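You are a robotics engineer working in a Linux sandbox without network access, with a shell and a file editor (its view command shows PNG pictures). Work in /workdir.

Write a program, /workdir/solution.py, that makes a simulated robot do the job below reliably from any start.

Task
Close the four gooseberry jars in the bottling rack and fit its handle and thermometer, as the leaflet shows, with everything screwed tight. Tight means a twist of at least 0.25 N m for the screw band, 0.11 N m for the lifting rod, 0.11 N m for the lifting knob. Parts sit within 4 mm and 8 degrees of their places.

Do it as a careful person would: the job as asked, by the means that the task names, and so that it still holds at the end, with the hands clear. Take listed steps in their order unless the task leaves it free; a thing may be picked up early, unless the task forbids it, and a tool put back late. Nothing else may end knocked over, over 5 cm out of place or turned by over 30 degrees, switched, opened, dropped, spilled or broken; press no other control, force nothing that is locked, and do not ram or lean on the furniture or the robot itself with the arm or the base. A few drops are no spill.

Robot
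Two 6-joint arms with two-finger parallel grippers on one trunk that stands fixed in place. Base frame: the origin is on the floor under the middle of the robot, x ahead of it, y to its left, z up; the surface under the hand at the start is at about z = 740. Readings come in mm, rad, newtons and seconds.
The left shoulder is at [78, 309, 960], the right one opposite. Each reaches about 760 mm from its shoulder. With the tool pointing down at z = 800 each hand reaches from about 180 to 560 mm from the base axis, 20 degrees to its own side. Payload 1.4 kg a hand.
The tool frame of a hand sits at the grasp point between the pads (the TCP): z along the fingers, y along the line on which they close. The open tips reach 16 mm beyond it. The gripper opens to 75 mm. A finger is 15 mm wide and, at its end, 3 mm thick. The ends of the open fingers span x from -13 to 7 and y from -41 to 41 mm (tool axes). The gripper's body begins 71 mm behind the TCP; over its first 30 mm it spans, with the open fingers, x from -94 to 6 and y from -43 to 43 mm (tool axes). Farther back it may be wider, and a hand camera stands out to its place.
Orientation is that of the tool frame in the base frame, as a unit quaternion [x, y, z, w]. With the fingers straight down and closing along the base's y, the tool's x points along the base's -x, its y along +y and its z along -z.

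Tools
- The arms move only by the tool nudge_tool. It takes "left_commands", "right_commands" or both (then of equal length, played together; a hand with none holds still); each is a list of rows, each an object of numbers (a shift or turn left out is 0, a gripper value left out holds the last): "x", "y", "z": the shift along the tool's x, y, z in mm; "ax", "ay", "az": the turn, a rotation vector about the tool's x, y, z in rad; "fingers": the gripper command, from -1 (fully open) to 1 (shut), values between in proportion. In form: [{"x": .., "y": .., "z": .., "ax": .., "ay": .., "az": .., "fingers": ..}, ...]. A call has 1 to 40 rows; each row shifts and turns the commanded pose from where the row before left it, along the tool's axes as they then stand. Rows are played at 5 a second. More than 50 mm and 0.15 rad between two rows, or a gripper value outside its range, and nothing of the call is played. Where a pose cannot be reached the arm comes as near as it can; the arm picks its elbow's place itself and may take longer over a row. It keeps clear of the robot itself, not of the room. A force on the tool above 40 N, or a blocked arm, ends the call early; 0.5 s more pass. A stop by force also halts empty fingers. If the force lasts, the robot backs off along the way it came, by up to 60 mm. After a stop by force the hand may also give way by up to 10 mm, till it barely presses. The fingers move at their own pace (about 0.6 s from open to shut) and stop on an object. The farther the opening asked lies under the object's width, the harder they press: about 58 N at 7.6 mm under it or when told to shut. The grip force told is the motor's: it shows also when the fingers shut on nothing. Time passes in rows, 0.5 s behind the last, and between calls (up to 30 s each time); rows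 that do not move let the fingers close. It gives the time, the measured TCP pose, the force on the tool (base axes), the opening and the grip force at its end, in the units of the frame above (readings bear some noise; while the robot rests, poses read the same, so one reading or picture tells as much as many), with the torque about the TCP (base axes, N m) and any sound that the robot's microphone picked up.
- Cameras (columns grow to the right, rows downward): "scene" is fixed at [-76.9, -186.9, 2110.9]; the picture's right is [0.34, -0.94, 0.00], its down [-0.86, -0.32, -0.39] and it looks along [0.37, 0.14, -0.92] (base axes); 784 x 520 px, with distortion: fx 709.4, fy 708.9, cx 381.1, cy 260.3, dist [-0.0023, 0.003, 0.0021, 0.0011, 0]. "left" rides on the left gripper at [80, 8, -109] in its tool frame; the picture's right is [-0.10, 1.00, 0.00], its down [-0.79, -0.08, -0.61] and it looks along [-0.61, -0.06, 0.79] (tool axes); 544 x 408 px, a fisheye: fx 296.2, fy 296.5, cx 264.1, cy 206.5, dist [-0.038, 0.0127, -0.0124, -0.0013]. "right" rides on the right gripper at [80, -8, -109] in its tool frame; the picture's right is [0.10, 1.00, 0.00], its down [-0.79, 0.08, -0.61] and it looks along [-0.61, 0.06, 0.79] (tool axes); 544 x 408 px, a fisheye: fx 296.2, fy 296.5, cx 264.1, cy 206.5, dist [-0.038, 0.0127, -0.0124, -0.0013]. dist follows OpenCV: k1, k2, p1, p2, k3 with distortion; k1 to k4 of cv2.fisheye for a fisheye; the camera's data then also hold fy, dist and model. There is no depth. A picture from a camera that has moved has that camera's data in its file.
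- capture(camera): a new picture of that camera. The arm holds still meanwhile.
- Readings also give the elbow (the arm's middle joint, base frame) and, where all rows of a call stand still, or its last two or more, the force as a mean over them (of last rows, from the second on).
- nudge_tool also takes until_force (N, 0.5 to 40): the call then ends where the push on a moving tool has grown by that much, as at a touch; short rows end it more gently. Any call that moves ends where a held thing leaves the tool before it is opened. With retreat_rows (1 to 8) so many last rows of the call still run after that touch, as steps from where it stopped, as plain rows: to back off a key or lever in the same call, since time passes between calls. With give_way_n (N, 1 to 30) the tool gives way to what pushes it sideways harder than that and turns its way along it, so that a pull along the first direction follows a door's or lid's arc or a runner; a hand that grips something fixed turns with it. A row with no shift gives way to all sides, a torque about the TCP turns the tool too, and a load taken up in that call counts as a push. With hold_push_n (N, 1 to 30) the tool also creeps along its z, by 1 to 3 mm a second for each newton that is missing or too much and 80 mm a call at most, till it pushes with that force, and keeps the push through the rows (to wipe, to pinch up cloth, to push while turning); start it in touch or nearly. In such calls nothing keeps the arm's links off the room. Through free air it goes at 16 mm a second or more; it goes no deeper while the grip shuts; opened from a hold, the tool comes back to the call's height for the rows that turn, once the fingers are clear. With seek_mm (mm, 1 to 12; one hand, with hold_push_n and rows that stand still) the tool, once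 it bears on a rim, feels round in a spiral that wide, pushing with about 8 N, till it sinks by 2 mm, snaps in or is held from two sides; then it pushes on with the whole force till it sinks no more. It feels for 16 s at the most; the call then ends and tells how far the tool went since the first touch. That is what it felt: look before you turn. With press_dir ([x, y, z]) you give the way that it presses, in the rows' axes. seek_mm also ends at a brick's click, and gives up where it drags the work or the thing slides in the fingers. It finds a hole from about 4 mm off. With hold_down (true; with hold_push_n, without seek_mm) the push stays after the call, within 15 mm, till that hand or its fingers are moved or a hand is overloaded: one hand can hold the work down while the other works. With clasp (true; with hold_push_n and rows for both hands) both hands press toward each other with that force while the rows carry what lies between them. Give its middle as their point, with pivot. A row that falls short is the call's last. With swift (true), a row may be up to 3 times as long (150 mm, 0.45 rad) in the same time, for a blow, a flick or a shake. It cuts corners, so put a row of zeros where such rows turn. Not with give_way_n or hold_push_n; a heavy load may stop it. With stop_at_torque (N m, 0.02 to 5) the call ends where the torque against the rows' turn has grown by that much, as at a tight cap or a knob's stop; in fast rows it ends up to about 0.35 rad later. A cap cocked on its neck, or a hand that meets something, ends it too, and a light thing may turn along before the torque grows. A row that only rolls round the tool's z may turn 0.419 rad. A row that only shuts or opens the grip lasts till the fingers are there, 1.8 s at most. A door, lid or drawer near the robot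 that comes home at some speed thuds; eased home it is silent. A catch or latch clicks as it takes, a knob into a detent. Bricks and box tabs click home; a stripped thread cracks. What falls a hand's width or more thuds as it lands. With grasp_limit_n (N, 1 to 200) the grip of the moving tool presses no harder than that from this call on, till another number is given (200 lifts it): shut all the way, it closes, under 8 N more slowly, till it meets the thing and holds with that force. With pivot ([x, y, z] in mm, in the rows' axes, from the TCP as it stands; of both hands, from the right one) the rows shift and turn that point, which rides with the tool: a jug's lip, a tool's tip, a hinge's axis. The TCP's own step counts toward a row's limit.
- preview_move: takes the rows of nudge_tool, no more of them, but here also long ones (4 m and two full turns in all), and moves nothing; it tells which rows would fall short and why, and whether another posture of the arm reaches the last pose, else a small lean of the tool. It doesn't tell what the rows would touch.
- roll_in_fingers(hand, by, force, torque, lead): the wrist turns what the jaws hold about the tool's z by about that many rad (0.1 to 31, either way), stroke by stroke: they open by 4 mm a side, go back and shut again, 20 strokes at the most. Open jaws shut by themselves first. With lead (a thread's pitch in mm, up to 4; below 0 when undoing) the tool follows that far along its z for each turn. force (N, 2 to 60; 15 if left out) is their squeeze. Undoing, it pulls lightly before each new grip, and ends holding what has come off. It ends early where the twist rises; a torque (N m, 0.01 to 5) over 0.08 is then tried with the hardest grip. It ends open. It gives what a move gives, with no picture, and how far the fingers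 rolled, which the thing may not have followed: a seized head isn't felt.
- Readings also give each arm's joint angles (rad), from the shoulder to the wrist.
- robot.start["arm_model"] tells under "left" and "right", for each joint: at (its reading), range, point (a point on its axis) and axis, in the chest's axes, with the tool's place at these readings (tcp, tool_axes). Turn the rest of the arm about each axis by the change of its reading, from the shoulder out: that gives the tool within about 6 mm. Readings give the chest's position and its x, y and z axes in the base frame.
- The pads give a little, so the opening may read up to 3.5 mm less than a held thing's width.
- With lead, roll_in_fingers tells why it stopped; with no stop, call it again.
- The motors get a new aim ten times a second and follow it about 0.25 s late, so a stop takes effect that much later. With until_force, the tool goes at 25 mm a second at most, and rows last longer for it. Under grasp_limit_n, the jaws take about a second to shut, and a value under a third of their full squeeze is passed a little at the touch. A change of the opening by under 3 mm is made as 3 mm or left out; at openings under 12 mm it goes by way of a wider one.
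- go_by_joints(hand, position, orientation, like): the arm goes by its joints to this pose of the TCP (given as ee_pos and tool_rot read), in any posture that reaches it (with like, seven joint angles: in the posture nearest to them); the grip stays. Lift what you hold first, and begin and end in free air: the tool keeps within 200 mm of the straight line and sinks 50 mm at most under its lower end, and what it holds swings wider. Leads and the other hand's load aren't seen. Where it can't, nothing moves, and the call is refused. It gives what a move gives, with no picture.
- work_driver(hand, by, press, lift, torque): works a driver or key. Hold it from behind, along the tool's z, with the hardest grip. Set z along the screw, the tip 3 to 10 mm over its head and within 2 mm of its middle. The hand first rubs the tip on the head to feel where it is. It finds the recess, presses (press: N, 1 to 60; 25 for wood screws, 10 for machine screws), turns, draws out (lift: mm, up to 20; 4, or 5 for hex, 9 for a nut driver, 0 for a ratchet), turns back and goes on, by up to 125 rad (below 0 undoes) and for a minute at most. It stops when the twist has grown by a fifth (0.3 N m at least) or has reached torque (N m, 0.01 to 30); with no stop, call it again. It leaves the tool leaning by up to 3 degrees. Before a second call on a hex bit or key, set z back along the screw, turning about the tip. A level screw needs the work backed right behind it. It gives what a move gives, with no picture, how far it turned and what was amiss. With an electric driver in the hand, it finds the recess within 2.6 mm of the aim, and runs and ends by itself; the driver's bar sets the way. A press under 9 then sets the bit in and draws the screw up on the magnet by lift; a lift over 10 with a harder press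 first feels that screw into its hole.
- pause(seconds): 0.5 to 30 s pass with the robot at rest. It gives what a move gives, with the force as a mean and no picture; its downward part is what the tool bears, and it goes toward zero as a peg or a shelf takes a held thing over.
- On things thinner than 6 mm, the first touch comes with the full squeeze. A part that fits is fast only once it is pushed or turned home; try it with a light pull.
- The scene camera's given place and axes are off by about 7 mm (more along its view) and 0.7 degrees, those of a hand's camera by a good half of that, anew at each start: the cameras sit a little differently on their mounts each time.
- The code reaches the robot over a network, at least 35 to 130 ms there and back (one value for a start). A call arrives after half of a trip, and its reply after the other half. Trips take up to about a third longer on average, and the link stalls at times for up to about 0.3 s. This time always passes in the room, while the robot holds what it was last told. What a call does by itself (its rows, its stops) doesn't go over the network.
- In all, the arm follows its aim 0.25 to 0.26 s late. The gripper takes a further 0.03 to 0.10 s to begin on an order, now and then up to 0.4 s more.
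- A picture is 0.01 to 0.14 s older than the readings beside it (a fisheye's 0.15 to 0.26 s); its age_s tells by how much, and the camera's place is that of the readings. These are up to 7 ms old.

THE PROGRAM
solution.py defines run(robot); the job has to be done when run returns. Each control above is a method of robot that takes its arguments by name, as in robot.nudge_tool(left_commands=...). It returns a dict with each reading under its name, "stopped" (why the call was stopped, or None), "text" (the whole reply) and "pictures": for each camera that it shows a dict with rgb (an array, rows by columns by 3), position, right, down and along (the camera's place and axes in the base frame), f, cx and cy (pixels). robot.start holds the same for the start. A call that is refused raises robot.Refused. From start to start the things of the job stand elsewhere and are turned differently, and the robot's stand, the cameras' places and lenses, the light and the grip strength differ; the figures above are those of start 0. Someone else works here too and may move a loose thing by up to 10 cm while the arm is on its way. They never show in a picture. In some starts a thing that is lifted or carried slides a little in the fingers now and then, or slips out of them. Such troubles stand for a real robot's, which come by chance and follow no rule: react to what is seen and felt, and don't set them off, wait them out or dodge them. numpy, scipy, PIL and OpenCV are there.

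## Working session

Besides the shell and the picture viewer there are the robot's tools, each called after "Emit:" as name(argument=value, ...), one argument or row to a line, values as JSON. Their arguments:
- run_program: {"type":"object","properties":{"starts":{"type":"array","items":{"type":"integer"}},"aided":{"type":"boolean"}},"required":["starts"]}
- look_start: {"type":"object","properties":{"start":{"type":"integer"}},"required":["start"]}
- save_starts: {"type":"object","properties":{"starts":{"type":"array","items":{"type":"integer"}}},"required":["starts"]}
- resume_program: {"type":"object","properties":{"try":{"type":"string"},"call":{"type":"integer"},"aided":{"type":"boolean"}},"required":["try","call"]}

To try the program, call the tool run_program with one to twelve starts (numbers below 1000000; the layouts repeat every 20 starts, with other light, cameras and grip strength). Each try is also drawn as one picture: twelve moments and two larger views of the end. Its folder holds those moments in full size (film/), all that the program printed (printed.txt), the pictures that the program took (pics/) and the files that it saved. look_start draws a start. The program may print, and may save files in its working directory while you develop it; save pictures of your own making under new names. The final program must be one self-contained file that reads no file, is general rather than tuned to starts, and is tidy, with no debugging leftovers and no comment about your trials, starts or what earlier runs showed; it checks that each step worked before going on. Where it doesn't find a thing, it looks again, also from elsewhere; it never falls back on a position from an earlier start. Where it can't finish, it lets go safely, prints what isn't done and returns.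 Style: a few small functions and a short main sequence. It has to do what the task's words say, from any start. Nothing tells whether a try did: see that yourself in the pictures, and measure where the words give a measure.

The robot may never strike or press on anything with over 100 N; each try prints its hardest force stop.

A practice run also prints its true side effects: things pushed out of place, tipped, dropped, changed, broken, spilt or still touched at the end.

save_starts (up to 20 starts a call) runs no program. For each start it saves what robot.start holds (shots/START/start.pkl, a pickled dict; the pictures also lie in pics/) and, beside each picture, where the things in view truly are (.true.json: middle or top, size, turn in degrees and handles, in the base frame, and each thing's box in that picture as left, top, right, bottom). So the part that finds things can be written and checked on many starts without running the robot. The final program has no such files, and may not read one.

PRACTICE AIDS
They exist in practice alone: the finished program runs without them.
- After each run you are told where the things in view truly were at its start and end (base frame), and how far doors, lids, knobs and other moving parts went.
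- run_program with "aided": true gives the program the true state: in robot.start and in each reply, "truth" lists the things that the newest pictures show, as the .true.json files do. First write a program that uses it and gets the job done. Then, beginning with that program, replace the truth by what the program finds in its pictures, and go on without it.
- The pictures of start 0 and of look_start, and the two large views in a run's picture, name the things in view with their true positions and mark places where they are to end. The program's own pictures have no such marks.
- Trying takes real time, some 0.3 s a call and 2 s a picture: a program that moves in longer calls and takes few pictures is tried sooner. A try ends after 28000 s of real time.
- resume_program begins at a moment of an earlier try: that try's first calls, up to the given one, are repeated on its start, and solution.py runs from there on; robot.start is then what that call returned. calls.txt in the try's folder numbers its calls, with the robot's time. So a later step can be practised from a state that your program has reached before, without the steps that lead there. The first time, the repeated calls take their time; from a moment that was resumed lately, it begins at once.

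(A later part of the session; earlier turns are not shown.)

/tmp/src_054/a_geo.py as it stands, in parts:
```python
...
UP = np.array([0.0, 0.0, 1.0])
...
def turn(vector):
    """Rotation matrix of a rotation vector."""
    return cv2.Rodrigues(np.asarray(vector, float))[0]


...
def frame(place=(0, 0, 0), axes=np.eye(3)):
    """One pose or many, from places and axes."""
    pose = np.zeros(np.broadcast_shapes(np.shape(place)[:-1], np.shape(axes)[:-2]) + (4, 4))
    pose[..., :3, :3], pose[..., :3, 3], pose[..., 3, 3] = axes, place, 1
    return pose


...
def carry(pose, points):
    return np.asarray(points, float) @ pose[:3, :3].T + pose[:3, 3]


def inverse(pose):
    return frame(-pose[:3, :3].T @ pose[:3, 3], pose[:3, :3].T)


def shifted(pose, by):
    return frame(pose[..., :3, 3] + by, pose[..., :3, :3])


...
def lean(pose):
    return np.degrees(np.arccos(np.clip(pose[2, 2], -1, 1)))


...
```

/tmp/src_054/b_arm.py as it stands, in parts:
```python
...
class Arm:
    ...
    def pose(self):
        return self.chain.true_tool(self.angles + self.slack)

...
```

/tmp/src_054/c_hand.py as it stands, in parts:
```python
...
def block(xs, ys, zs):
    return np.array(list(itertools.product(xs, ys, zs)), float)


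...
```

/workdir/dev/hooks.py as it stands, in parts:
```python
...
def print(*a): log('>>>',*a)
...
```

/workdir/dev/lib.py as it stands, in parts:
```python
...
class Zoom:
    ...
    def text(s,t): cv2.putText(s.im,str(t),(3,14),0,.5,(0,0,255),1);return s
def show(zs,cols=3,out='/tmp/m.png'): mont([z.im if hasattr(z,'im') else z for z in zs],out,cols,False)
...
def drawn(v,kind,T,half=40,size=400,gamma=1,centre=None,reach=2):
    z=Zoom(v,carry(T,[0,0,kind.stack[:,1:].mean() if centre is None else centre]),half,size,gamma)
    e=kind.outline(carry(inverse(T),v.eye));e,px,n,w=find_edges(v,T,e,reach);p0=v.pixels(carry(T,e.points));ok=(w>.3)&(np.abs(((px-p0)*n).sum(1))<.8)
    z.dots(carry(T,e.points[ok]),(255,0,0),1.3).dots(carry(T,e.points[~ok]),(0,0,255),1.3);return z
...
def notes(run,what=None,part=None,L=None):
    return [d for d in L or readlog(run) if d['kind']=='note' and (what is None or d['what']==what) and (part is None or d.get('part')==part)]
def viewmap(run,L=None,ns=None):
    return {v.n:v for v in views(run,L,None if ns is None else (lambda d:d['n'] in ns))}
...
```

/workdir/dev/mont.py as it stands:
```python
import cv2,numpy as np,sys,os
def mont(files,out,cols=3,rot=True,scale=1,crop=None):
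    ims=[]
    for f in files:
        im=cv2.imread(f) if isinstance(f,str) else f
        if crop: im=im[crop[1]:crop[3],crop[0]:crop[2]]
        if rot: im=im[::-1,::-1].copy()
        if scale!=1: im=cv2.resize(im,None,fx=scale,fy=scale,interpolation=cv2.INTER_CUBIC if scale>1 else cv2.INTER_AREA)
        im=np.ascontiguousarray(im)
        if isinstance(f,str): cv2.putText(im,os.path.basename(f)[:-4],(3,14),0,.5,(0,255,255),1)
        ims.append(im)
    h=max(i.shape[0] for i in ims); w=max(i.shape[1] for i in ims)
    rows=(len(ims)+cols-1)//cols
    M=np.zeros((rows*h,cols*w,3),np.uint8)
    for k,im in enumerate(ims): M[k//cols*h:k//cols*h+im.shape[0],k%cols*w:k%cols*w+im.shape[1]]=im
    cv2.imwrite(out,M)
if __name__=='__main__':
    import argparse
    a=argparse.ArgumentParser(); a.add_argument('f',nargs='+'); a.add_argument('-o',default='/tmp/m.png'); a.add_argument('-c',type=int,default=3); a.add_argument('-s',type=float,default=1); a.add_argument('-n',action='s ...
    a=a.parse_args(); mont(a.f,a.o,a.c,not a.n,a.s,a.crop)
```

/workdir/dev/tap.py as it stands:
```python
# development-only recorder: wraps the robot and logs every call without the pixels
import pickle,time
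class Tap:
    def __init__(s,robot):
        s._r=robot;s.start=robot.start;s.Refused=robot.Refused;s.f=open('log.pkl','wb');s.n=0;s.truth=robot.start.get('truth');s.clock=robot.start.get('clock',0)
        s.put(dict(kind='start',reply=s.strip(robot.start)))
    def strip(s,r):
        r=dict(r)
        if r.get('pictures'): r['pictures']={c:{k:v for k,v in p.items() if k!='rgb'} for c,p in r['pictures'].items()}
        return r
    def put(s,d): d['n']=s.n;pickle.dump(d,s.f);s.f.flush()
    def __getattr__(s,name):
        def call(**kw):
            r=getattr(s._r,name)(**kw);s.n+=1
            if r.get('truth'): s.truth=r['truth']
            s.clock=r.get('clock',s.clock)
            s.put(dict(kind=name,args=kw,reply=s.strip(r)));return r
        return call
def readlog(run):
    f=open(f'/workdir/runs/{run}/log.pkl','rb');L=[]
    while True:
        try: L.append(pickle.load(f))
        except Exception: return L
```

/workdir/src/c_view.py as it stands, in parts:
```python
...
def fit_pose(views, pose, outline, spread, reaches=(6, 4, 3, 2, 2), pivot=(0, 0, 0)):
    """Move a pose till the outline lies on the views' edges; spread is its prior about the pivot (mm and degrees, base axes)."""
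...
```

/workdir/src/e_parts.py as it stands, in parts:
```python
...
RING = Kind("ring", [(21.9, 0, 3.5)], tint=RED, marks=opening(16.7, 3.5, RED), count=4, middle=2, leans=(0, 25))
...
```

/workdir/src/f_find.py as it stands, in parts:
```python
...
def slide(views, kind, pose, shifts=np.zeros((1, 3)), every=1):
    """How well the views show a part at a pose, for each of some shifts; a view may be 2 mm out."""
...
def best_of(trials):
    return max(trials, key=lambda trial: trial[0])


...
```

```bash
cd /workdir; cat dev/hooks.py dev/lib.py dev/bench.py dev/rep.py build.py; cat /tmp/cfg.py; nproc
```

```text
# ---- development tracing
import os,re,traceback,io
cv2.setNumThreads(1)
np.set_printoptions(precision=1,suppress=True,linewidth=200)
TAP=None;SCENE=None;LASTFIT=[]
START=int(re.search(r'start(\d+)',os.getcwd()).group(1)) if 'start' in os.getcwd() else -1
TRACE=open('trace.txt','w') if START>=0 else None
def log(*a): _print(f'{TAP.n:4d} {TAP.clock:5.0f}',*a,flush=True,file=TRACE)
import builtins;_print=builtins.print
def print(*a): log('>>>',*a)
def dg(a,b): g=gap(a,b);return f'{g[:3]}{np.degrees(g[3:])}'
def hook(f):
    name=f.__name__.rstrip('_');orig=globals()[name];globals()[name]=lambda *a,**k:f(orig,*a,**k)
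_look=Arm.look
def _look2(self):
    v=_look(self);v.n=TAP.n
    TAP.put(dict(kind='view',side=self.side,pose=v.pose,tool=v.tool,angles=v.angles,width=float(self.width),errors=self.chain.errors,mount=self.chain.true_mount(),tag=traceback.extract_stack()[-2].name))
    return v
Arm.look=_look2
_send=Arm.send
def _send2(self,rows,**o):
    r=_send(self,rows,**o);t=self.reply['text']
    extra=[l for l in t.split('\n') if 'sound' in l]
    if extra or not r and 'torque grew' not in t: log('   !',self.side,self.reply['stopped'],extra,[l[:150] for l in t.split('\n') if 'reach' in l],self.pose[:3,3])
    return r
Arm.send=_send2
def note(what,**k): TAP.put(dict(kind='note',what=what,**k))
def truth(kind,place):
    l=[t for t in TAP.truth or [] if kind.name in t['name'] and np.hypot(*(np.array(t['centre'][:2])-place[:2]))<30]
    return ' '.join(f"truth{t['centre']}{t['foot_top_z'][0]} y{t['yaw']} t{t['tilt']}" for t in l)
@hook
def fit_pose_(o,*a,**k):
    f=o(*a,**k);LASTFIT.append(f);del LASTFIT[:-10];return f
@hook
def get_bearings_(o,s):
    o(s);log('rack',s.rack[:2,3],round(heading(s.rack),1),'cpu',round(time.process_time()),' '.join(f'{t.kind.name[:3]}({t.place[0]:.0f},{t.place[1]:.0f},{lean(t.pose):.0f})' for t in s.loose))
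LASTMATCH=[]
@hook
def best_match_(o,V,*a):
    r=o(V,*a);LASTMATCH[:]=[[v.n for v in V],round(float(r[0]),2),r[1][:3,3],round(lean(r[1]))];return r
@hook
def take_stock_(o,s,V):
    n=len(s.loose);o(s,V)
    if n: log('STOCK',' '.join(f'{t.kind.name[:3]}({t.place[0]:.0f},{t.place[1]:.0f},{lean(t.pose):.0f})' for t in s.loose[n:]))
@hook
def put_down_(o,s,arm,end):
    t=arm.load;o(s,arm,end);log('  PUT DOWN',t.kind.name,t.place,f'lean {lean(t.pose):.0f}')
@hook
def inspect_(o,s,arm,t):
    p=t.place;n=TAP.n
    try: V=o(s,arm,t)
    except Trouble: note('inspect',part=t.kind.name,pose=t.pose,ok=False,views=LASTMATCH[0]);log('inspect FAIL',t.kind.name,p,LASTMATCH[1:],truth(t.kind,p));raise
    note('inspect',part=t.kind.name,pose=t.pose,ok=True,views=[v.n for v in V])
    log('inspect',t.kind.name,arm.side[0],t.pose[:3,3],f'lean {lean(t.pose):.1f} yaw {wrapped(heading(t.pose),60):.0f} moved',t.place-p,f'score {likeness(V,t.kind,t.pose):.2f}',truth(t.kind,t.place));return V
@hook
def refine_(o,V,t,*a,**k):
    p=t.pose@frame(t.kind.middle*UP);r=o(V,t,*a,**k);note('refine',part=t.kind.name,pose=t.pose,views=[v.n for v in V],by=traceback.extract_stack()[-3].name,score=r)
    log('  refine',dg(p,t.pose@frame(t.kind.middle*UP)),f'score {r:.2f} share {LASTFIT[-1].share:.2f}',truth(t.kind,t.place));return r
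@hook
def reach_for_(o,s,arm,t,hold,grasp,V):
    o(s,arm,t,hold,grasp,V);log('  at',arm.side[0],f'pitch {180-lean(grasp):.0f}',dg(t.pose@grasp,arm.pose),'F',arm.force)
@hook
def let_go_(o,arm,hold):
    if not arm.load: log('  let go w',arm.width)
    o(arm,hold)
@hook
def take_(o,s,leg,t,V):
    log('  leg',leg.arm.side[0],'hold',HOLDS[t.kind].index(leg.hold),f'cost {leg.cost:.1f} to',leg.end[:3,3]);o(s,leg,t,V)
@hook
def check_load_(o,arm,*a):
    P=frame(arm.hold.height*UP);h=arm.held
    try: v=o(arm,*a)
    except Trouble: log('  load lost w',arm.width);raise
    note('load',part=arm.load.kind.name,pose=arm.load.pose,views=[v.n],held=arm.held)
    log('  load w',arm.width,'pad',carry(arm.held,arm.hold.height*UP),dg(h@P,arm.held@P),f'share {LASTFIT[-1].share:.2f}',truth(arm.load.kind,arm.load.place));return v
@hook
def aim_at_(o,s,v,seat):
    r=o(s,v,seat);note('aim',part=seat.base.kind.name,pose=shifted(seat.base.pose,r[:3,3]-seat.pose[:3,3]),views=[v.n]);log('  aim',seat.pose[:3,3],r[:3,3]-seat.pose[:3,3],f'share {LASTFIT[-1].share:.2f}');return r
@hook
def press_(o,arm,goal,h):
    m=gap(goal,arm.pose)[:3];r=o(arm,goal,h);log(f'   press {h:.0f} from',m,'to',gap(goal,arm.pose)[:3],'F',arm.force,'w',arm.width);return r
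STROKES=[]
@hook
def stroke_(o,arm,poses,hold,tw):
    f=arm.follow;info=[]
    def follow(p,**k):
        z=arm.pose[2,3];r=f(p,**k)
        if 'stop_at_torque' in k: info.append(f'{arm.pose[2,3]-z:.1f}/{float(arm.torque[2]):.2f}')
        return r
    arm.follow=follow
    try: r=o(arm,poses,hold,tw)
    finally: del arm.follow
    STROKES.append(f"{r[0]:.0f}{'S' if r[1] else ''}:{info[0]}");return r
@hook
def tighten_(o,*a):
    del STROKES[:]
    try: return o(*a)
    finally: log('  strokes',' '.join(STROKES))
@hook
def widest_stroke_(o,*a):
    r=o(*a);log('  stroke',r[0].side[0],f'pitch {180-lean(r[1][0]):.0f} n {len(r[1])}');return r
@hook
def rack_moved_(o,s,v):
    r=o(s,v);f=LASTFIT[-1];log('  rack',dg(s.rack,f.pose),f'share {f.share:.2f} count {f.count:.0f}');return r
@hook
def find_rack_(o,s,arm):
    p=s.rack;o(s,arm);log('  RACK found',dg(p,s.rack),[round(f.share,2) for f in LASTFIT[-4:]])
class Pick(pickle.Pickler):
    def persistent_id(s,x):
        if x is TAP: return 'tap'
        if isinstance(x,Kind): return 'kind:'+x.name
def state(s): return dict(rack=s.rack,spots=s.spots,loose=[(t.kind.name,t.pose) for t in s.loose],fixed=[(t.kind.name,t.pose) for t in s.fixed],arms={a.side:dict(errors=a.chain.errors,seat=a.chain.seat,sag=a.sag,way=a.way,slack=a.slack,aim=a.aim) for a in s.arms})
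@hook
def install_(o,s,seat):
    note('state',part=seat.kind.name,**state(s));log('==',seat.kind.name,'cpu',round(time.process_time()))
    if seat.kind.name in SKIP.get(START,SKIP.get(None,())): return
    try: o(s,seat)
    except Trouble as e:
        log('FAILED',e)
        if not GO_ON: raise
SKIP={};GO_ON=True
@hook
def run_(o,robot):
    global TAP
    TAP=Tap(robot);o(TAP);log('end cpu',round(time.process_time()))
def restore(robot,run,n):
    """scene as it was at the state note of an earlier try"""
    global TAP
    L=readlog(run);d=[d for d in L if d['kind']=='note' and d['what']=='state' and d['n']==n][0]
    class R:
        start=L[0]['reply'];Refused=robot.Refused
        def __getattr__(s,k): return getattr(robot,k)
    TAP=Tap(R());s=Scene(TAP);K={k.name:k for k in globals().values() if isinstance(k,Kind)}
    s.rack=d['rack'];s.spots=d['spots'];s.loose=[Thing(K[k],p) for k,p in d['loose']];s.fixed=[Thing(K[k],p) for k,p in d['fixed']]
    r=TAP.pause(seconds=.5)
    for a in s.arms:
        e=d['arms'][a.side];a.note(r);a.chain.errors=e['errors'];a.chain.seat=e['seat'];a.sag,a.way,a.slack,a.aim=e['sag'],e['way'],e['slack'],e['aim']
    return s
import os
os.environ.setdefault('OMP_NUM_THREADS','1');os.environ.setdefault('OPENBLAS_NUM_THREADS','1')
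import glob,pickle,sys,json,time
for _f in sorted(glob.glob('/workdir/src/[a-y]_*.py')): exec(compile(open(_f).read(),_f,'exec'))
cv2.setNumThreads(1)
np.set_printoptions(precision=2,suppress=True,linewidth=200)
from mont import mont
from tap import Tap,readlog
def load(run): return pickle.load(open(f'/workdir/runs/{run}/log.pkl','rb'))
_look=Arm.look
def _look2(self):
    v=_look(self)
    if isinstance(self.robot,Tap):
        v.n=self.robot.n
        self.robot.put(dict(kind='view',side=self.side,pose=v.pose,tool=v.tool,angles=v.angles,width=float(self.width),errors=self.chain.errors,mount=self.chain.true_mount(),tag=getattr(self.robot,'tag','') if 'tag' in self.robot.__dict__ else ''))
    return v
Arm.look=_look2
def picfiles(run):
    return [f for f in sorted(glob.glob(f'/workdir/runs/{run}/pics/*.png'),key=lambda f:int(os.path.basename(f).split('_')[0])) if not os.path.basename(f).startswith('000')]
def views(run,L=None,only=None):
    L=L or readlog(run);out=[];files=picfiles(run);k=-1;CH={h:Chain(L[0]['reply'],h) for h in('left','right')}
    ncap=sum(d['kind']=='capture' for d in L);files=files[len(files)-ncap:]
    for i,d in enumerate(L):
        if d['kind']=='capture': k+=1;c=d
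        if d['kind']=='view' and (only is None or only(d)):
            p=dict(c['reply']['pictures'][d['side']]);assert d['side'] in files[k],(files[k],d['side'])
            p['rgb']=cv2.imread(files[k])[...,::-1]
            v=View(p,CH[d['side']],d['angles']);v.__dict__.update({k:d[k] for k in('pose','tool','angles','width','errors','tag','n','side','mount')});v.file=files[k];v.raw=p['rgb'];v.truth=c['reply'].get('truth');hide_hand(v,v.width);out.append(v)
    return out
def resumed(robot,run,upto=10**9):
    L=readlog(run);now=robot.start;print('resume keys',[k for k in now if not k.startswith(('left','right'))])
    robot=Tap(robot);robot.start=L[0]['reply'];A={h:Arm(robot,h) for h in('left','right')}
    robot.f.seek(0);robot.f.truncate();robot.put(L[0])
    for d in L:
        if d['n']>upto: break
        if d['kind']=='view': A[d['side']].chain.errors=d['errors']
    r=robot.pause(seconds=.5)
    for a in A.values(): a.note(r);a.aim=a.read
    return robot,A,L
class Zoom:
    """upright pinhole crop of a view about a 3D point; half = half width in mm at the point"""
    def __init__(s,v,point,half=45,size=560,gamma=1,up=UP):
        point=np.asarray(point,float);z=unit(point-v.eye);x=np.cross(z,up)
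        if np.linalg.norm(x)<.15: x=-v.pose[:3,0]-z*(z@-v.pose[:3,0])
        x=unit(x);y=np.cross(z,x);s.R=np.c_[x,y,z];s.eye=v.eye;s.f=size/2/half*np.linalg.norm(point-v.eye);s.c=size/2;s.v=v
        g=np.stack(np.meshgrid(np.arange(size),np.arange(size)),-1)
        px=v.pixels(s.eye+s.rays(g)*100)
        im=cv2.remap(np.ascontiguousarray(v.raw),np.float32(px),None,cv2.INTER_CUBIC)
        if gamma!=1: im=np.uint8(255*(im/255.)**gamma)
        s.im=np.ascontiguousarray(im[...,::-1])
    def rays(s,g):
        g=np.asarray(g,float);return unit(np.concatenate([(g-s.c)/s.f,np.ones(g.shape[:-1]+(1,))],-1))@s.R.T
    def px(s,P):
        l=(np.asarray(P,float)-s.eye)@s.R;return l[...,:2]/l[...,2:]*s.f+s.c
    def dots(s,P,col=(0,0,255),r=1):
        for p in s.px(np.reshape(P,(-1,3))):
            if np.abs(p).max()<5000: cv2.circle(s.im,tuple(np.round(p*16).astype(int).tolist()),int(r*16),col,-1,cv2.LINE_AA,4)
        return s
    def ring(s,pose,r,z,col=(0,0,255),n=36): return s.dots(carry(pose,compass(n)*r+z*UP),col)
    def text(s,t): cv2.putText(s.im,str(t),(3,14),0,.5,(0,0,255),1);return s
def show(zs,cols=3,out='/tmp/m.png'): mont([z.im if hasattr(z,'im') else z for z in zs],out,cols,False)
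def tri(eyes,rays):
    A=sum(np.eye(3)-np.outer(r,r) for r in rays);b=sum((np.eye(3)-np.outer(r,r))@e for e,r in zip(eyes,rays));P=np.linalg.solve(A,b)
    return P,[np.linalg.norm(np.cross(P-e,r)) for e,r in zip(eyes,rays)]
def drawn(v,kind,T,half=40,size=400,gamma=1,centre=None,reach=2):
    z=Zoom(v,carry(T,[0,0,kind.stack[:,1:].mean() if centre is None else centre]),half,size,gamma)
    e=kind.outline(carry(inverse(T),v.eye));e,px,n,w=find_edges(v,T,e,reach);p0=v.pixels(carry(T,e.points));ok=(w>.3)&(np.abs(((px-p0)*n).sum(1))<.8)
    z.dots(carry(T,e.points[ok]),(255,0,0),1.3).dots(carry(T,e.points[~ok]),(0,0,255),1.3);return z
KD={k.name:k for k in KINDS+(POCKET,TUBE,STUD,FLATS)}
def notes(run,what=None,part=None,L=None):
    return [d for d in L or readlog(run) if d['kind']=='note' and (what is None or d['what']==what) and (part is None or d.get('part')==part)]
def viewmap(run,L=None,ns=None):
    return {v.n:v for v in views(run,L,None if ns is None else (lambda d:d['n'] in ns))}
def track(run,side,L=None):
    """list of (n, rows, aim poses, read pose, reply, args) per nudge of that arm"""
    L=L or readlog(run);rd=lambda r:frame(r[side+'_ee_pos'],Rotation.from_quat(r[side+'_tool_rot']).as_matrix());aim=rd(L[0]['reply']);out=[]
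    for d in L:
        if d['kind']=='nudge_tool' and side+'_commands' in d['args']:
            aims=[aim]
            for row in d['args'][side+'_commands']:
                s=[row.get(k,0) for k in ROW_KEYS];aim=aim@frame(s[:3],turn(s[3:]));aims.append(aim)
            r=d['reply'];out.append((d['n'],np.array(aims),rd(r),r,d['args']))
            if r['stopped'] or 'out of reach' in r['text']: aim=rd(r)
    return out
"""bench.py make | bench.py kinds [odd] : close-view pose benchmark against truth"""
from lib import *
MID=dict(jar=36.5,ring=1.75,lid=11,band=10.5,thermometer=71)
def make(runs):
    for r in runs:
        f=f'/workdir/dev/cache/b_{r}.pkl'
        if os.path.exists(f): continue
        L=readlog(r);N=notes(r,'inspect',L=L);C=[];st=notes(r,'state',L=L)
        ns=sorted({d['n'] for d in L if d['kind']=='view'});VM=viewmap(r,L,{n for d in N for n in d['views']})
        for d in N:
            if d['views'][-1]!=d['n']: continue
            kd=KD[d['part']];P=carry(d['pose'],kd.middle*UP);V=[VM[n] for n in d['views']];T=V[-1].truth or []
            t=[t for t in T if kd.name in t['name'] and np.hypot(*(np.array(t['centre'][:2])-P[:2]))<40]
            t=min(t,key=lambda t:np.hypot(*(np.array(t['centre'][:2])-P[:2]))) if t else None
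            if sum(c['part']==kd.name and np.linalg.norm(c['place']-P)<25 for c in C)>=3: continue
            for v in V: v.chain=None;v.rgb=None;v.truth=None
            C.append(dict(run=r,n=d['n'],part=kd.name,place=P,pose=d['pose'],t=t,V=V,ok=d['ok'],rack=[s for s in st if s['n']<=d['n']][-1]['rack']))
        off=np.median([carry(c['pose'],MID[c['part']]*UP)-c['t']['centre'] for c in C if c['t'] and c['ok'] and lean(c['pose'])<1 and c['part'] in('ring','band','jar')],0)
        for c in C: c['off']=off;c['V']=[v.__dict__ for v in c['V']]
        pickle.dump(C,open(f,'wb'))
def cases(kinds,odd=False,runs='*'):
    for f in sorted(glob.glob(f'/workdir/dev/cache/b_{runs}.pkl')):
        for c in pickle.load(open(f,'rb')):
            tilt=c['t']['tilt'] if c['t'] else lean(c['pose'])
            if c['part'] not in kinds or (odd is not None and (min(tilt,180-tilt if c['part']=='ring' else 999)>3)!=odd): continue
            V=[]
            for d in c['V']: v=View.__new__(View);v.__dict__.update(d);v.rgb=cv2.GaussianBlur(np.float32(v.raw),(0,0),.6);V.append(v)
            c['V']=V;yield c
def judge(c,s,p):
    t=c['t']
    if not t: return f"{100*s:.0f} l{lean(p):.0f} {carry(p,KD[c['part']].middle*UP).round(0)}",0
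    q=carry(p,MID[c['part']]*UP)-t['centre']-c['off'];tl=min(t['tilt'],180-t['tilt']) if c['part']=='ring' else t['tilt']
    return f"{100*s:.0f} l{lean(p):.0f}/{tl} {np.round(q).astype(int)}",np.linalg.norm(q)/3.5+abs(lean(p)-tl)/8
if __name__=='__main__':
  if sys.argv[1]=='make': make([os.path.basename(d) for a in sys.argv[2:] for d in sorted(glob.glob(f'/workdir/runs/{a}_*'))]);sys.exit()
  odd={'odd':True,'even':False,'all':None}[sys.argv[2]];R=[];t0=time.time()
  for c in cases(sys.argv[1],odd):
    kd=KD[c['part']];P=c['place']+[4,-3,0];s,p=best_match(c['V'],kd,starts(kd,P,c['pose'][2,3] if in_rack(c['rack'],P) else TABLE+8));txt,e=judge(c,s,p);R.append((e,s))
    if odd or e>1.3: print(c['run'][:3]+c['run'][9:],c['n'],kd.name[:3],txt,'BAD' if e>1.6 else '',end=' | ',flush=True)
  R=np.array(R);print('\n',len(R),'err',np.percentile(R[:,0],[50,90]),'bad',(R[:,0]>1.6).sum(),'score',np.percentile(R[:,1],[0,10,50]),'s/case',round((time.time()-t0)/len(R),1))
"""rep.py NNN [max lines a start] : short digest of each trace"""
import sys,glob,re
M=int(sys.argv[2]) if len(sys.argv)>2 else 14
for d in sorted(glob.glob(f'/workdir/runs/{sys.argv[1]}_start*'),key=lambda d:int(d.split('start')[1])):
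    L=open(d+'/trace.txt').read().split('\n');print('##',d.split('_')[-1],L[-2][:40] if len(L)>1 else '');k='';out=[];seen=set()
    for l in L:
        m=re.search(r'== (\w+)',l)
        if m: k=m.group(1)
        if re.search(r'>>>|FAIL|STOCK|RACK|sound|!',l) or ('PUT DOWN' in l and k!='ring'):
            if l in seen: continue
            seen.add(l);out.append('  '+k[:4]+' '+re.sub(r'\s+',' ',l).replace('Trying again: ','').replace('; the commanded pose is now the measured one','').replace('[] ','')[:170])
    print('\n'.join(out[:M]+([f'  ...{len(out)-M} more'] if len(out)>M else [])))
"""build.py [dev]: concatenate src/*.py into solution.py (dev: with the tracing hooks)."""
import glob,sys
text=''.join(open(f).read() for f in sorted(glob.glob('/workdir/src/[a-y]_*.py')))
if len(sys.argv)>1:
    text+='\n\n'+open('/workdir/dev/tap.py').read()+'\n'+open('/workdir/dev/hooks.py').read()
    for f in sys.argv[2:]: text+='\n'+open(f).read()
open('/workdir/solution.py','w').write(text);print(len(text.split('\n')),'lines')
SKIP={None:('lid','band','thermometer','rod','knob')}
2
```

```bash
cd /workdir; ls runs | tail -32 | tr '\n' ' '; echo; sed -n '/== ring/,$p' runs/054_start41/trace.txt | head -70 | cut -c1-200
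```

```text
050_start38 051_start0 051_start14 051_start15 051_start18 051_start2 051_start4 051_start6 051_start9 052_start0 052_start14 052_start15 052_start2 052_start4 052_start9 053_start0 053_start15 053_start2 054_start40 054_start41 054_start43 054_start45 054_start48 054_start49 054_start53 054_start54 054_start55 054_start57 055_start41 056_start41 057_start41 058_start41 
 178   324 == ring cpu 78
 183   341 inspect ring l [287.3 131.3 762.2] lean 0.0 yaw -0 moved [ 2.  -1.7  0.9] score 0.35 truth[285.0, 135.0, 764.0]762.0 y-90.0 t0
 183   341   leg l hold 2 cost 2.5 to [280.  40. 750.]
 185   348   refine [ 0.1  0.1 -0.2][ 0. -0. -0.] score 0.25 share 0.47 truth[285.0, 135.0, 764.0]762.0 y-90.0 t0
 185   348   refine [ 0.2  1.4 -0.6][0. 0. 0.] score 0.29 share 0.92 truth[285.0, 135.0, 764.0]762.0 y-90.0 t0
 190   354   at l pitch 35 [ 0.2 -0.4 -0.1][-0.2 -0.2 -0.2] F [ 0.8 -0.2 -0.1]
 193   361   load w 5.5 pad [  1.7 -11.3  24.2] [ 0.3 -0.   0.1][-0. -0.  0.] share 0.13 truth[284.0, 132.0, 774.0]769.0 y-90.0 t8
 196   366    ! left stopped in row 8 (left hand): the held thing left the tool; the commanded pose is now the measured one [] [] [290.3  58.7 794.3]
 196   366 >>> Trying again: the left hand was stopped on its way.
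 201   379 inspect ring r [286.   55.4 743.2] lean 1.1 yaw 0 moved [ 6.1 17.5 -7. ] score 0.42 truth[288.0, 58.0, 742.0]740.0 y-177.0 t0
 201   379   leg r hold 0 cost 0.3 to [ 474.2 -113.6  818.1]
 203   382   refine [0.2 0.1 0.1][-0.4  0.4  0. ] score 0.44 share 0.78 truth[288.0, 58.0, 742.0]740.0 y-177.0 t0
 203   382   refine [0.1 0.  0.1][ 0. -0. -0.] score 0.44 share 0.86 truth[288.0, 58.0, 742.0]740.0 y-177.0 t0
 208   387   at r pitch 10 [-0.1  0.   0. ][-0.2  0.2 -0.1] F [1.6 0.8 0.9]
 210   390   load w 5.1 pad [  4.6 -19.1  14.4] [-0.2  0.2 -0.1][ 0.1  0.  -0. ] share 0.21 truth[290.0, 62.0, 742.0]740.0 y-169.0 t1
 214   395   load w 5.1 pad [  4.6 -19.   14.5] [-0.   0.2  0.1][ 0.   0.2 -0. ] share 0.20 truth[480.0, -108.0, 854.0]852.0 y153.0 t1
 214   395   rack [0.2 1.7 0. ][-0.   0.   0.4] share 0.96 count 49
 214   395   aim [ 474.2 -113.6  818.1] [0.9 1.5 0.1] share 0.39
 218   400    press 0 from [0.8 0.2 6.3] to [ 0.4 -0.1  3.6] F [3.6 2.4 3.3] w 5.1
 222   403   refine [-0.6  0.2 -0.2][-0.1 -1.  -0. ] score 0.14 share 0.14 truth[480.0, -108.0, 821.0]816.0 y153.0 t8
 222   403 == ring cpu 91
 227   419 inspect ring l [362.  131.2 762.4] lean 0.0 yaw 0 moved [ 1.7 -2.5  0.1] score 0.31 truth[360.0, 135.0, 764.0]762.0 y-90.0 t0
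 227   419   leg l hold 2 cost 2.8 to [300.  40. 750.]
 229   426   refine [ 0.6  0.3 -1.2][-0. -0. -0.] score 0.29 share 0.65 truth[360.0, 135.0, 764.0]762.0 y-90.0 t0
 229   426   refine [ 0.2  0.3 -0.1][0. 0. 0.] score 0.29 share 0.88 truth[360.0, 135.0, 764.0]762.0 y-90.0 t0
 233   430   at l pitch 35 [ 0.3  0.1 -0.2][-0.2 -0.2  0.1] F [0.2 0.2 0.3]
 235   438   let go w 0.0
 238   441 >>> Trying again: the fingers did not get the ring.
 242   450 inspect ring l [359.7 126.5 762.3] lean 22.9 yaw -3 moved [-3.3 -6.1  1. ] score 0.36 truth[359.0, 129.0, 765.0]752.0 y-92.0 t24
 242   450   leg l hold 2 cost 3.9 to [300.  40. 750.]
 244   456   refine [ 0.  -0.1  0.6][1.3 1.1 0.6] score 0.31 share 0.59 truth[359.0, 129.0, 765.0]752.0 y-92.0 t24
 244   456   refine [-0.2 -0.3  0.1][-0. -0. -0.] score 0.34 share 0.85 truth[359.0, 129.0, 765.0]752.0 y-92.0 t24
 248   460   at l pitch 35 [ 0.9 -0.1  0.1][ 0.  -0.2 -0.1] F [-0.2 -1.   1.1]
 251   464   load w 6.3 pad [  1.9 -11.3  23.6] [-0. -0. -0.][-0.   0.1 -0. ] share 0.06 truth[359.0, 128.0, 778.0]769.0 y-90.0 t17
 255   469   load w 6.3 pad [  2.  -11.3  23.6] [ 0.1 -0.   0. ][ 0. -0.  0.] share 0.03 truth[298.0, 41.0, 786.0]778.0 y-82.0 t10
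 258   473    press -5 from [ 0.6 -0.7  7.2] to [ 0.2 -0.5 -5. ] F [ 0.5 -1.   0.4] w 6.3
 259   474    press -10 from [ 0.2 -0.5 -5. ] to [ 0.  -0.4 -6.3] F [-0.5  1.6  3.3] w 6.3
 262   477   PUT DOWN ring [300.   39.5 745.8] lean 0
 267   491 inspect ring r [297.2  37.  740.7] lean 0.0 yaw -0 moved [-2.9 -2.5 -3. ] score 0.37 truth[297.0, 40.0, 742.0]740.0 y-82.0 t0
 267   491   leg r hold 0 cost 1.0 to [487.3 -20.  818.1]
 269   494   refine [-1.   0.6  1.5][-0.  0. -0.] score 0.36 share 0.66 truth[297.0, 40.0, 742.0]740.0 y-82.0 t0
 269   494   refine [ 0.  -0.   0.1][ 0. -0. -0.] score 0.37 share 0.85 truth[297.0, 40.0, 742.0]740.0 y-82.0 t0
 274   499   at r pitch 15 [0.7 0.2 1.5][ 0.  -0.1 -0.1] F [-1.4 -2.6  3.1]
 276   501   load w 3.4 pad [  7.3 -19.3  16.9] [-0.4  0.  -0.2][ 0.  -0.2 -0. ] share 0.89 truth[299.0, 41.0, 742.0]740.0 y-83.0 t1
 280   507   load w 3.4 pad [  7.2 -19.3  17. ] [-0.1 -0.1  0.1][-0.   0.2  0. ] share 0.82 truth[499.0, -10.0, 871.0]867.0 y-98.0 t4
 280   507   rack [0.5 1.  0. ][-0.  -0.   0.1] share 0.22 count 5
 280   507   aim [487.3 -20.  818.1] [0. 0. 0.] share 0.08
 284   511    press 0 from [-0.4  0.4  7.6] to [-0.3  0.4  1.2] F [-1.3 -1.8 -0.1] w 3.4
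 288   515   refine [-0.7  0.3 -0.2][ 0.5 -0.3  0. ] score 0.03 share 0.13 truth[487.0, -17.0, 820.0]818.0 y-98.0 t0
 288   515 == ring cpu 107
 293   531 inspect ring l [510.4 132.2 762.5] lean 0.0 yaw 0 moved [ 0.7 -1.1  0.8] score 0.32 truth[510.0, 135.0, 764.0]762.0 y-90.0 t0
 293   531   leg l hold 1 cost 2.8 to [560. 220. 750.]
 295   537   refine [-0.   0.   0.2][ 0. -0.  0.] score 0.09 share 0.45 truth[510.0, 135.0, 764.0]762.0 y-90.0 t0
 295   537   refine [-0.3 -2.8 -0.4][ 0.  0. -0.] score 0.27 share 0.47 truth[510.0, 135.0, 764.0]762.0 y-90.0 t0
 300   542   at l pitch 35 [-0.2  0.9  0.4][0.1 0.1 0. ] F [-1.   1.   0.6]
 303   550   load w 6.1 pad [ 2.  11.4 25.5] [-0.   0.1 -0. ][0.  0.1 0. ] share 0.21 truth[511.0, 140.0, 776.0]772.0 y-88.0 t6
 307   553   load w 6.1 pad [ 2.1 11.4 25.5] [0. 0. 0.][0.  0.1 0. ] share 0.18 truth[559.0, 231.0, 781.0]776.0 y-87.0 t6
 310   557    press -5 from [0.1 1.3 5.9] to [1.7 0.5 1.5] F [-1.5  2.3  3.1] w 6.1
 313   561   PUT DOWN ring [561.7 220.5 753.5] lean 0
 317   567 inspect ring l [561.7 225.6 746.2] lean 20.8 yaw 14 moved [ 0.7  5.1 -5.4] score 0.38 truth[562.0, 228.0, 749.0]740.0 y-88.0 t20
 317   567   leg l hold 0 cost 0.6 to [ 380.6 -100.5  818.1]
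 319   572   refine [ 0.4 -0.4  0.5][-2.  -1.7  0.8] score 0.27 share 0.45 truth[562.0, 228.0, 749.0]740.0 y-88.0 t20
 319   572   refine [ 0.8 -0.8  0.1][ 0.  0. -0.] score 0.29 share 0.50 truth[562.0, 228.0, 749.0]740.0 y-88.0 t20
 324   577   at l pitch 30 [ 0.3  0.1 -1.5][-0.2  0.2 -0.1] F [-3.9 -0.8  1.3]
 326   579   load w 6.5 pad [  1.2 -19.2  10.1] [-0.5  0.1 -0.1][ 0.   0.4 -0. ] share 0.45 truth[562.0, 230.0, 749.0]740.0 y-88.0 t20
 330   585   load w 6.3 pad [  2.9 -19.2  12.8] [1.7 0.  2.7][ 0.  -0.1 -0. ] share 0.21 truth[380.0, -100.0, 852.0]849.0 y-133.0 t3
 330   585   rack [ 0.9 -0.8 -0.1][0.  0.  0.4] share 0.85 count 23
 330   585   aim [ 380.6 -100.5  818.1] [ 1.6 -0.9  0.3] share 0.47
 334   590    press 0 from [ 0.1 -0.5  8.1] to [ 1.5 -1.6  7.5] F [-0.8 -0.3  4.6] w 6.3
 338   594   refine [0.7 0.1 0.2][-0.  -1.4 -0. ] score 0.14 share 0.22 truth[386.0, -98.0, 821.0]816.0 y-136.0 t6
```

```bash
cd /workdir; cat > /tmp/a.py <<'E'
from lib import *
zs=[]
for run in ['054_start41','054_start49']:
    L=readlog(run);N=notes(run,'load','ring',L);N=[d for d in N if d['pose'][2,3]>830 and abs(carry(d['held'],[0,0,0])[1])>17][:4]
    VM=viewmap(run,L,{n for d in N for n in d['views']})
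    for d in N:
        v=VM[d['views'][0]];zs.append(drawn(v,RING,d['pose'],50,400).text(f"{run[-2:]} {d['n']} {np.round(d['held'][:3,3],1)}"))
show(zs,4)
E
dev/py /tmp/a.py
```

```text
(no output)
```

View /tmp/m.png

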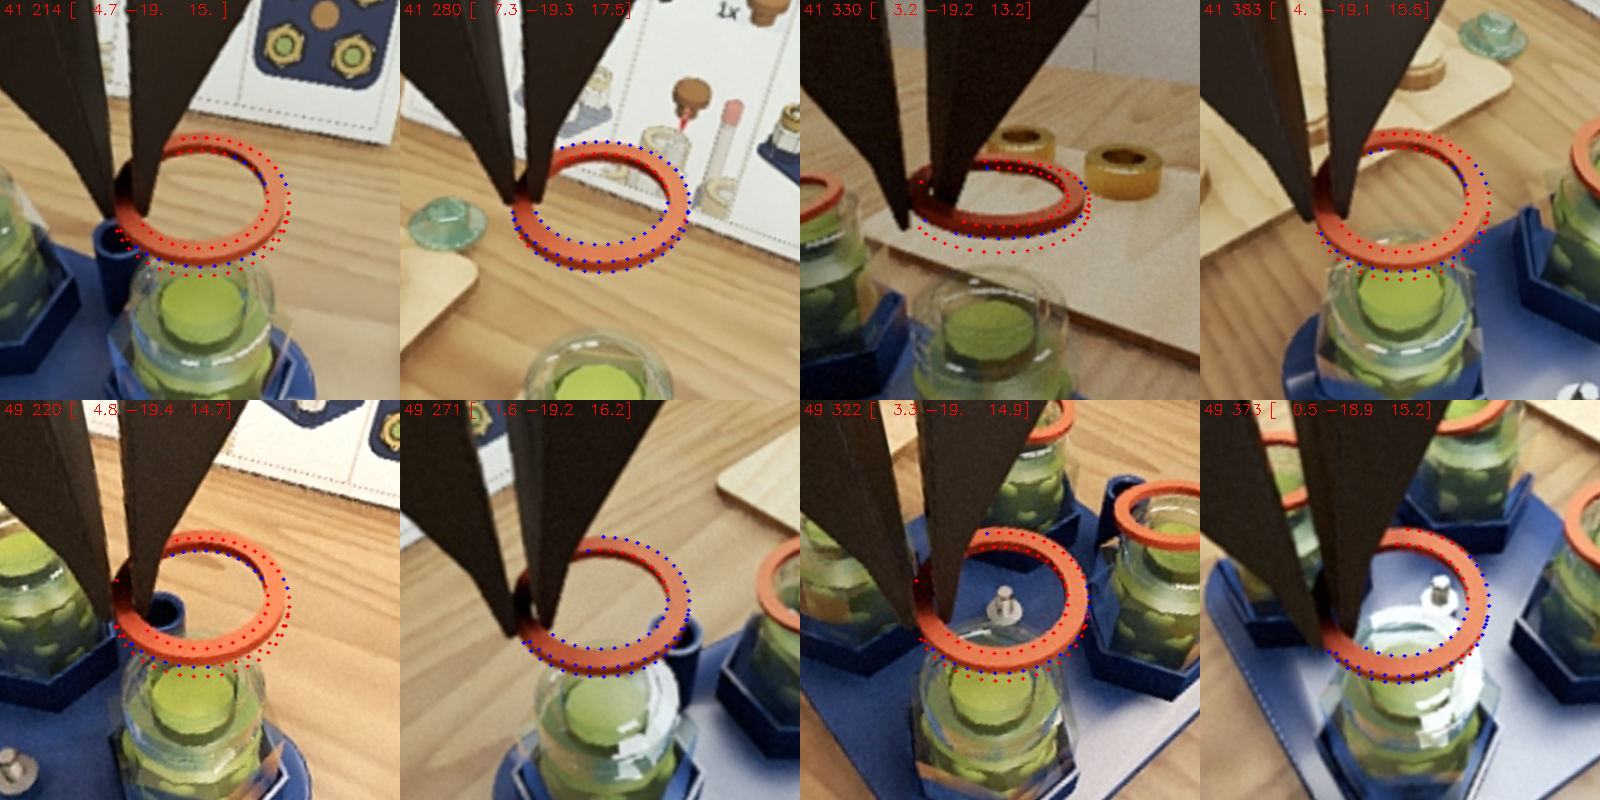

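```bash
cd /workdir; cat > /tmp/a.py <<'E'
from lib import *
zs=[];R=[]
def see(own,held):
    shifts=block(range(-7,8),[0],range(-4,5))
    tips=[held@frame([0,0,0])]
    pin=frame([held[0,3],0,held[2,3]])
    trials=[]
    for a,b in itertools.product((-10,0,10),(-8,0,8)):
        p=pin@frame(axes=turn(np.radians([b,a,0])))@inverse(pin)@held
        sc=slide([own],RING,p,shifts)-0.003*np.abs(shifts).sum(1)
        trials.append((sc.max(),shifted(p,shifts[sc.argmax()])))
    p=best_of(trials)[1]
    return fit_pose([own],p,RING.outline,[2,0.7,1.2,4,4,0.4],(4,3,2,2,2))
for run in [os.path.basename(d) for d in sorted(glob.glob('/workdir/runs/054_*'))]:
    L=readlog(run);N=notes(run,'load','ring',L);N=[d for d in N if abs(d['held'][1,3])>17]
    VM=viewmap(run,L,{n for d in N for n in d['views']});out=[]
    for d in N:
        v=VM[d['views'][0]];own=copy.copy(v);own.pose=v.mount
        f=see(own,d['held']);P=v.tool@f.pose
        t=[t for t in v.truth if 'ring' in t['name'] and np.linalg.norm(np.array(t['centre'])-P[:3,3])<25]
        if d['pose'][2,3]>830:
            out.append(f"{d['n']} {np.round(f.pose[:3,3],1)} s{f.share:.2f} l{lean(P):.0f}/{t[0]['tilt'] if t else ''} {np.round(carry(P,1.75*UP)-t[0]['centre']) if t else ''}")
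            zs.append(drawn(v,RING,P,45,260).text(f"{run[-2:]} {d['n']}"))
    print(run[-2:],' | '.join(out))
show(zs[:24],6)
E
time dev/py /tmp/a.py
```

```text
40 209 [  0.8 -18.4  16.2] s0.95 l1/2 [ 3.  6. -0.] | 259 [  5.7 -18.6  17.1] s0.60 l4/1 [ 0.  6. -1.] | 311 [  1.1 -18.8  16.3] s0.65 l7/1 [ 1.  4. -0.] | 394 [  0.1 -19.1  16.7] s0.87 l2/1 [10. -3.  8.] | 396 [  0.2 -18.9  16.6] s0.88 l9/9 [ 4.  6. -1.] | 398 [  0.2 -18.9  16.8] s0.82 l11/11 [ 2.  5. -1.] | 400 [  0.3 -19.   16.4] s0.88 l1/1 [ 4.  5. -1.]
41 214 [  2.2 -18.8  15.6] s0.84 l0/1 [-1. -1.  0.] | 280 [  7.1 -19.4  17.8] s0.81 l1/  | 330 [ -0.  -19.   13.4] s0.81 l2/3 [ 2. -4. -0.] | 383 [  1.7 -19.   16.1] s0.85 l0/1 [ 0. -3.  1.]
43 209 [  1.2 -18.8  13.8] s0.90 l0/2 [-1. -1.  1.] | 258 [  6.2 -19.4  18. ] s0.78 l0/1 [ 0.  0. -1.] | 309 [ -0.3 -19.2  16.1] s0.80 l2/1 [ 0. -0.  0.] | 378 [ -0.4 -19.9  18. ] s0.80 l4/2 [ 1.  0. -2.]
45 220 [  1.2 -18.4  15.2] s0.88 l1/2 [-2.  0. -0.] | 315 [  2.7 -18.7  16.4] s0.54 l4/1 [-3.  0. -1.] | 366 [ -0.  -18.9  15.6] s0.81 l1/0 [-2. -0.  1.] | 423 [  0.4 -18.9  15.4] s0.80 l1/1 [-2. -1.  1.]
48 218 [  0.  -19.7  17.6] s0.92 l2/1 [-0. -0. -2.] | 272 [  0.2 -19.4  17.1] s0.85 l0/0 [-0. -1. -1.] | 385 [  0.9 -18.8  15.2] s0.81 l1/0 [0. 1. 1.]
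49 220 [  1.9 -19.4  15. ] s0.90 l2/2 [-1. -3.  1.] | 271 [  1.5 -19.3  16.4] s0.87 l1/1 [-1. -3. -1.] | 322 [  2.3 -18.9  13.4] s0.78 l1/1 [-3. -4.  3.] | 373 [  0.1 -18.9  15.4] s0.83 l2/1 [-0. -2.  1.]
53 520 [  0.5 -19.2  16.6] s0.96 l1/1 [-1.  6. -1.] | 573 [  1.1 -19.3  16.9] s0.98 l0/1 [2. 8. 2.] | 575 [  1.3 -19.2  16.6] s0.90 l1/2 [-2.  5.  0.] | 577 [  1.3 -19.2  16.6] s0.98 l1/1 [-2.  5.  2.] | 579 [  1.1 -19.3  16.9] s0.95 l1/2 [ 1.  7. -1.] | 637 [  3.7 -18.5  16.5] s0.93 l2/2 [-2.  8.  1.]
54 215 [  1.2 -19.1  16.6] s0.85 l1/  | 217 [  1.3 -19.2  16.3] s0.73 l10/10 [ 2. -3.  2.] | 219 [  1.1 -19.3  16.7] s0.81 l1/1 [-1. -2.  2.] | 221 [  1.1 -19.2  16.8] s0.82 l1/1 [10. -0.  9.] | 291 [  8.1 -19.5  17.2] s0.81 l1/3 [12.  2. 15.] | 342 [  2.1 -19.3  17.1] s0.47 l1/1 [-2. -2. -1.] | 393 [  0.  -19.6  15.8] s0.82 l2/2 [-1. -3.  2.]
55 294 [  8.7 -19.2  17.1] s0.92 l0/0 [1. 2. 1.] | 364 [  3.7 -18.5  16.6] s0.92 l1/1 [-0.  2. -0.] | 413 [  0.6 -18.2  16.5] s0.95 l1/1 [1. 0. 0.] | 461 [ -1.  -19.3  18.8] s0.88 l3/1 [ 1. -1. -2.]
57 214 [  3.7 -18.6  17.4] s0.51 l2/2 [ 1.  1. -0.] | 284 [  0.2 -18.9  15.3] s0.77 l1/0 [ 1. -1. -1.] | 335 [  0.8 -18.6  16.2] s0.70 l1/1 [ 1. -0.  1.] | 403 [  1.  -18.9  15.5] s0.68 l1/1 [ 1. -2.  2.]
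real	0m7.856s
user	0m7.306s
sys	0m0.314s
```

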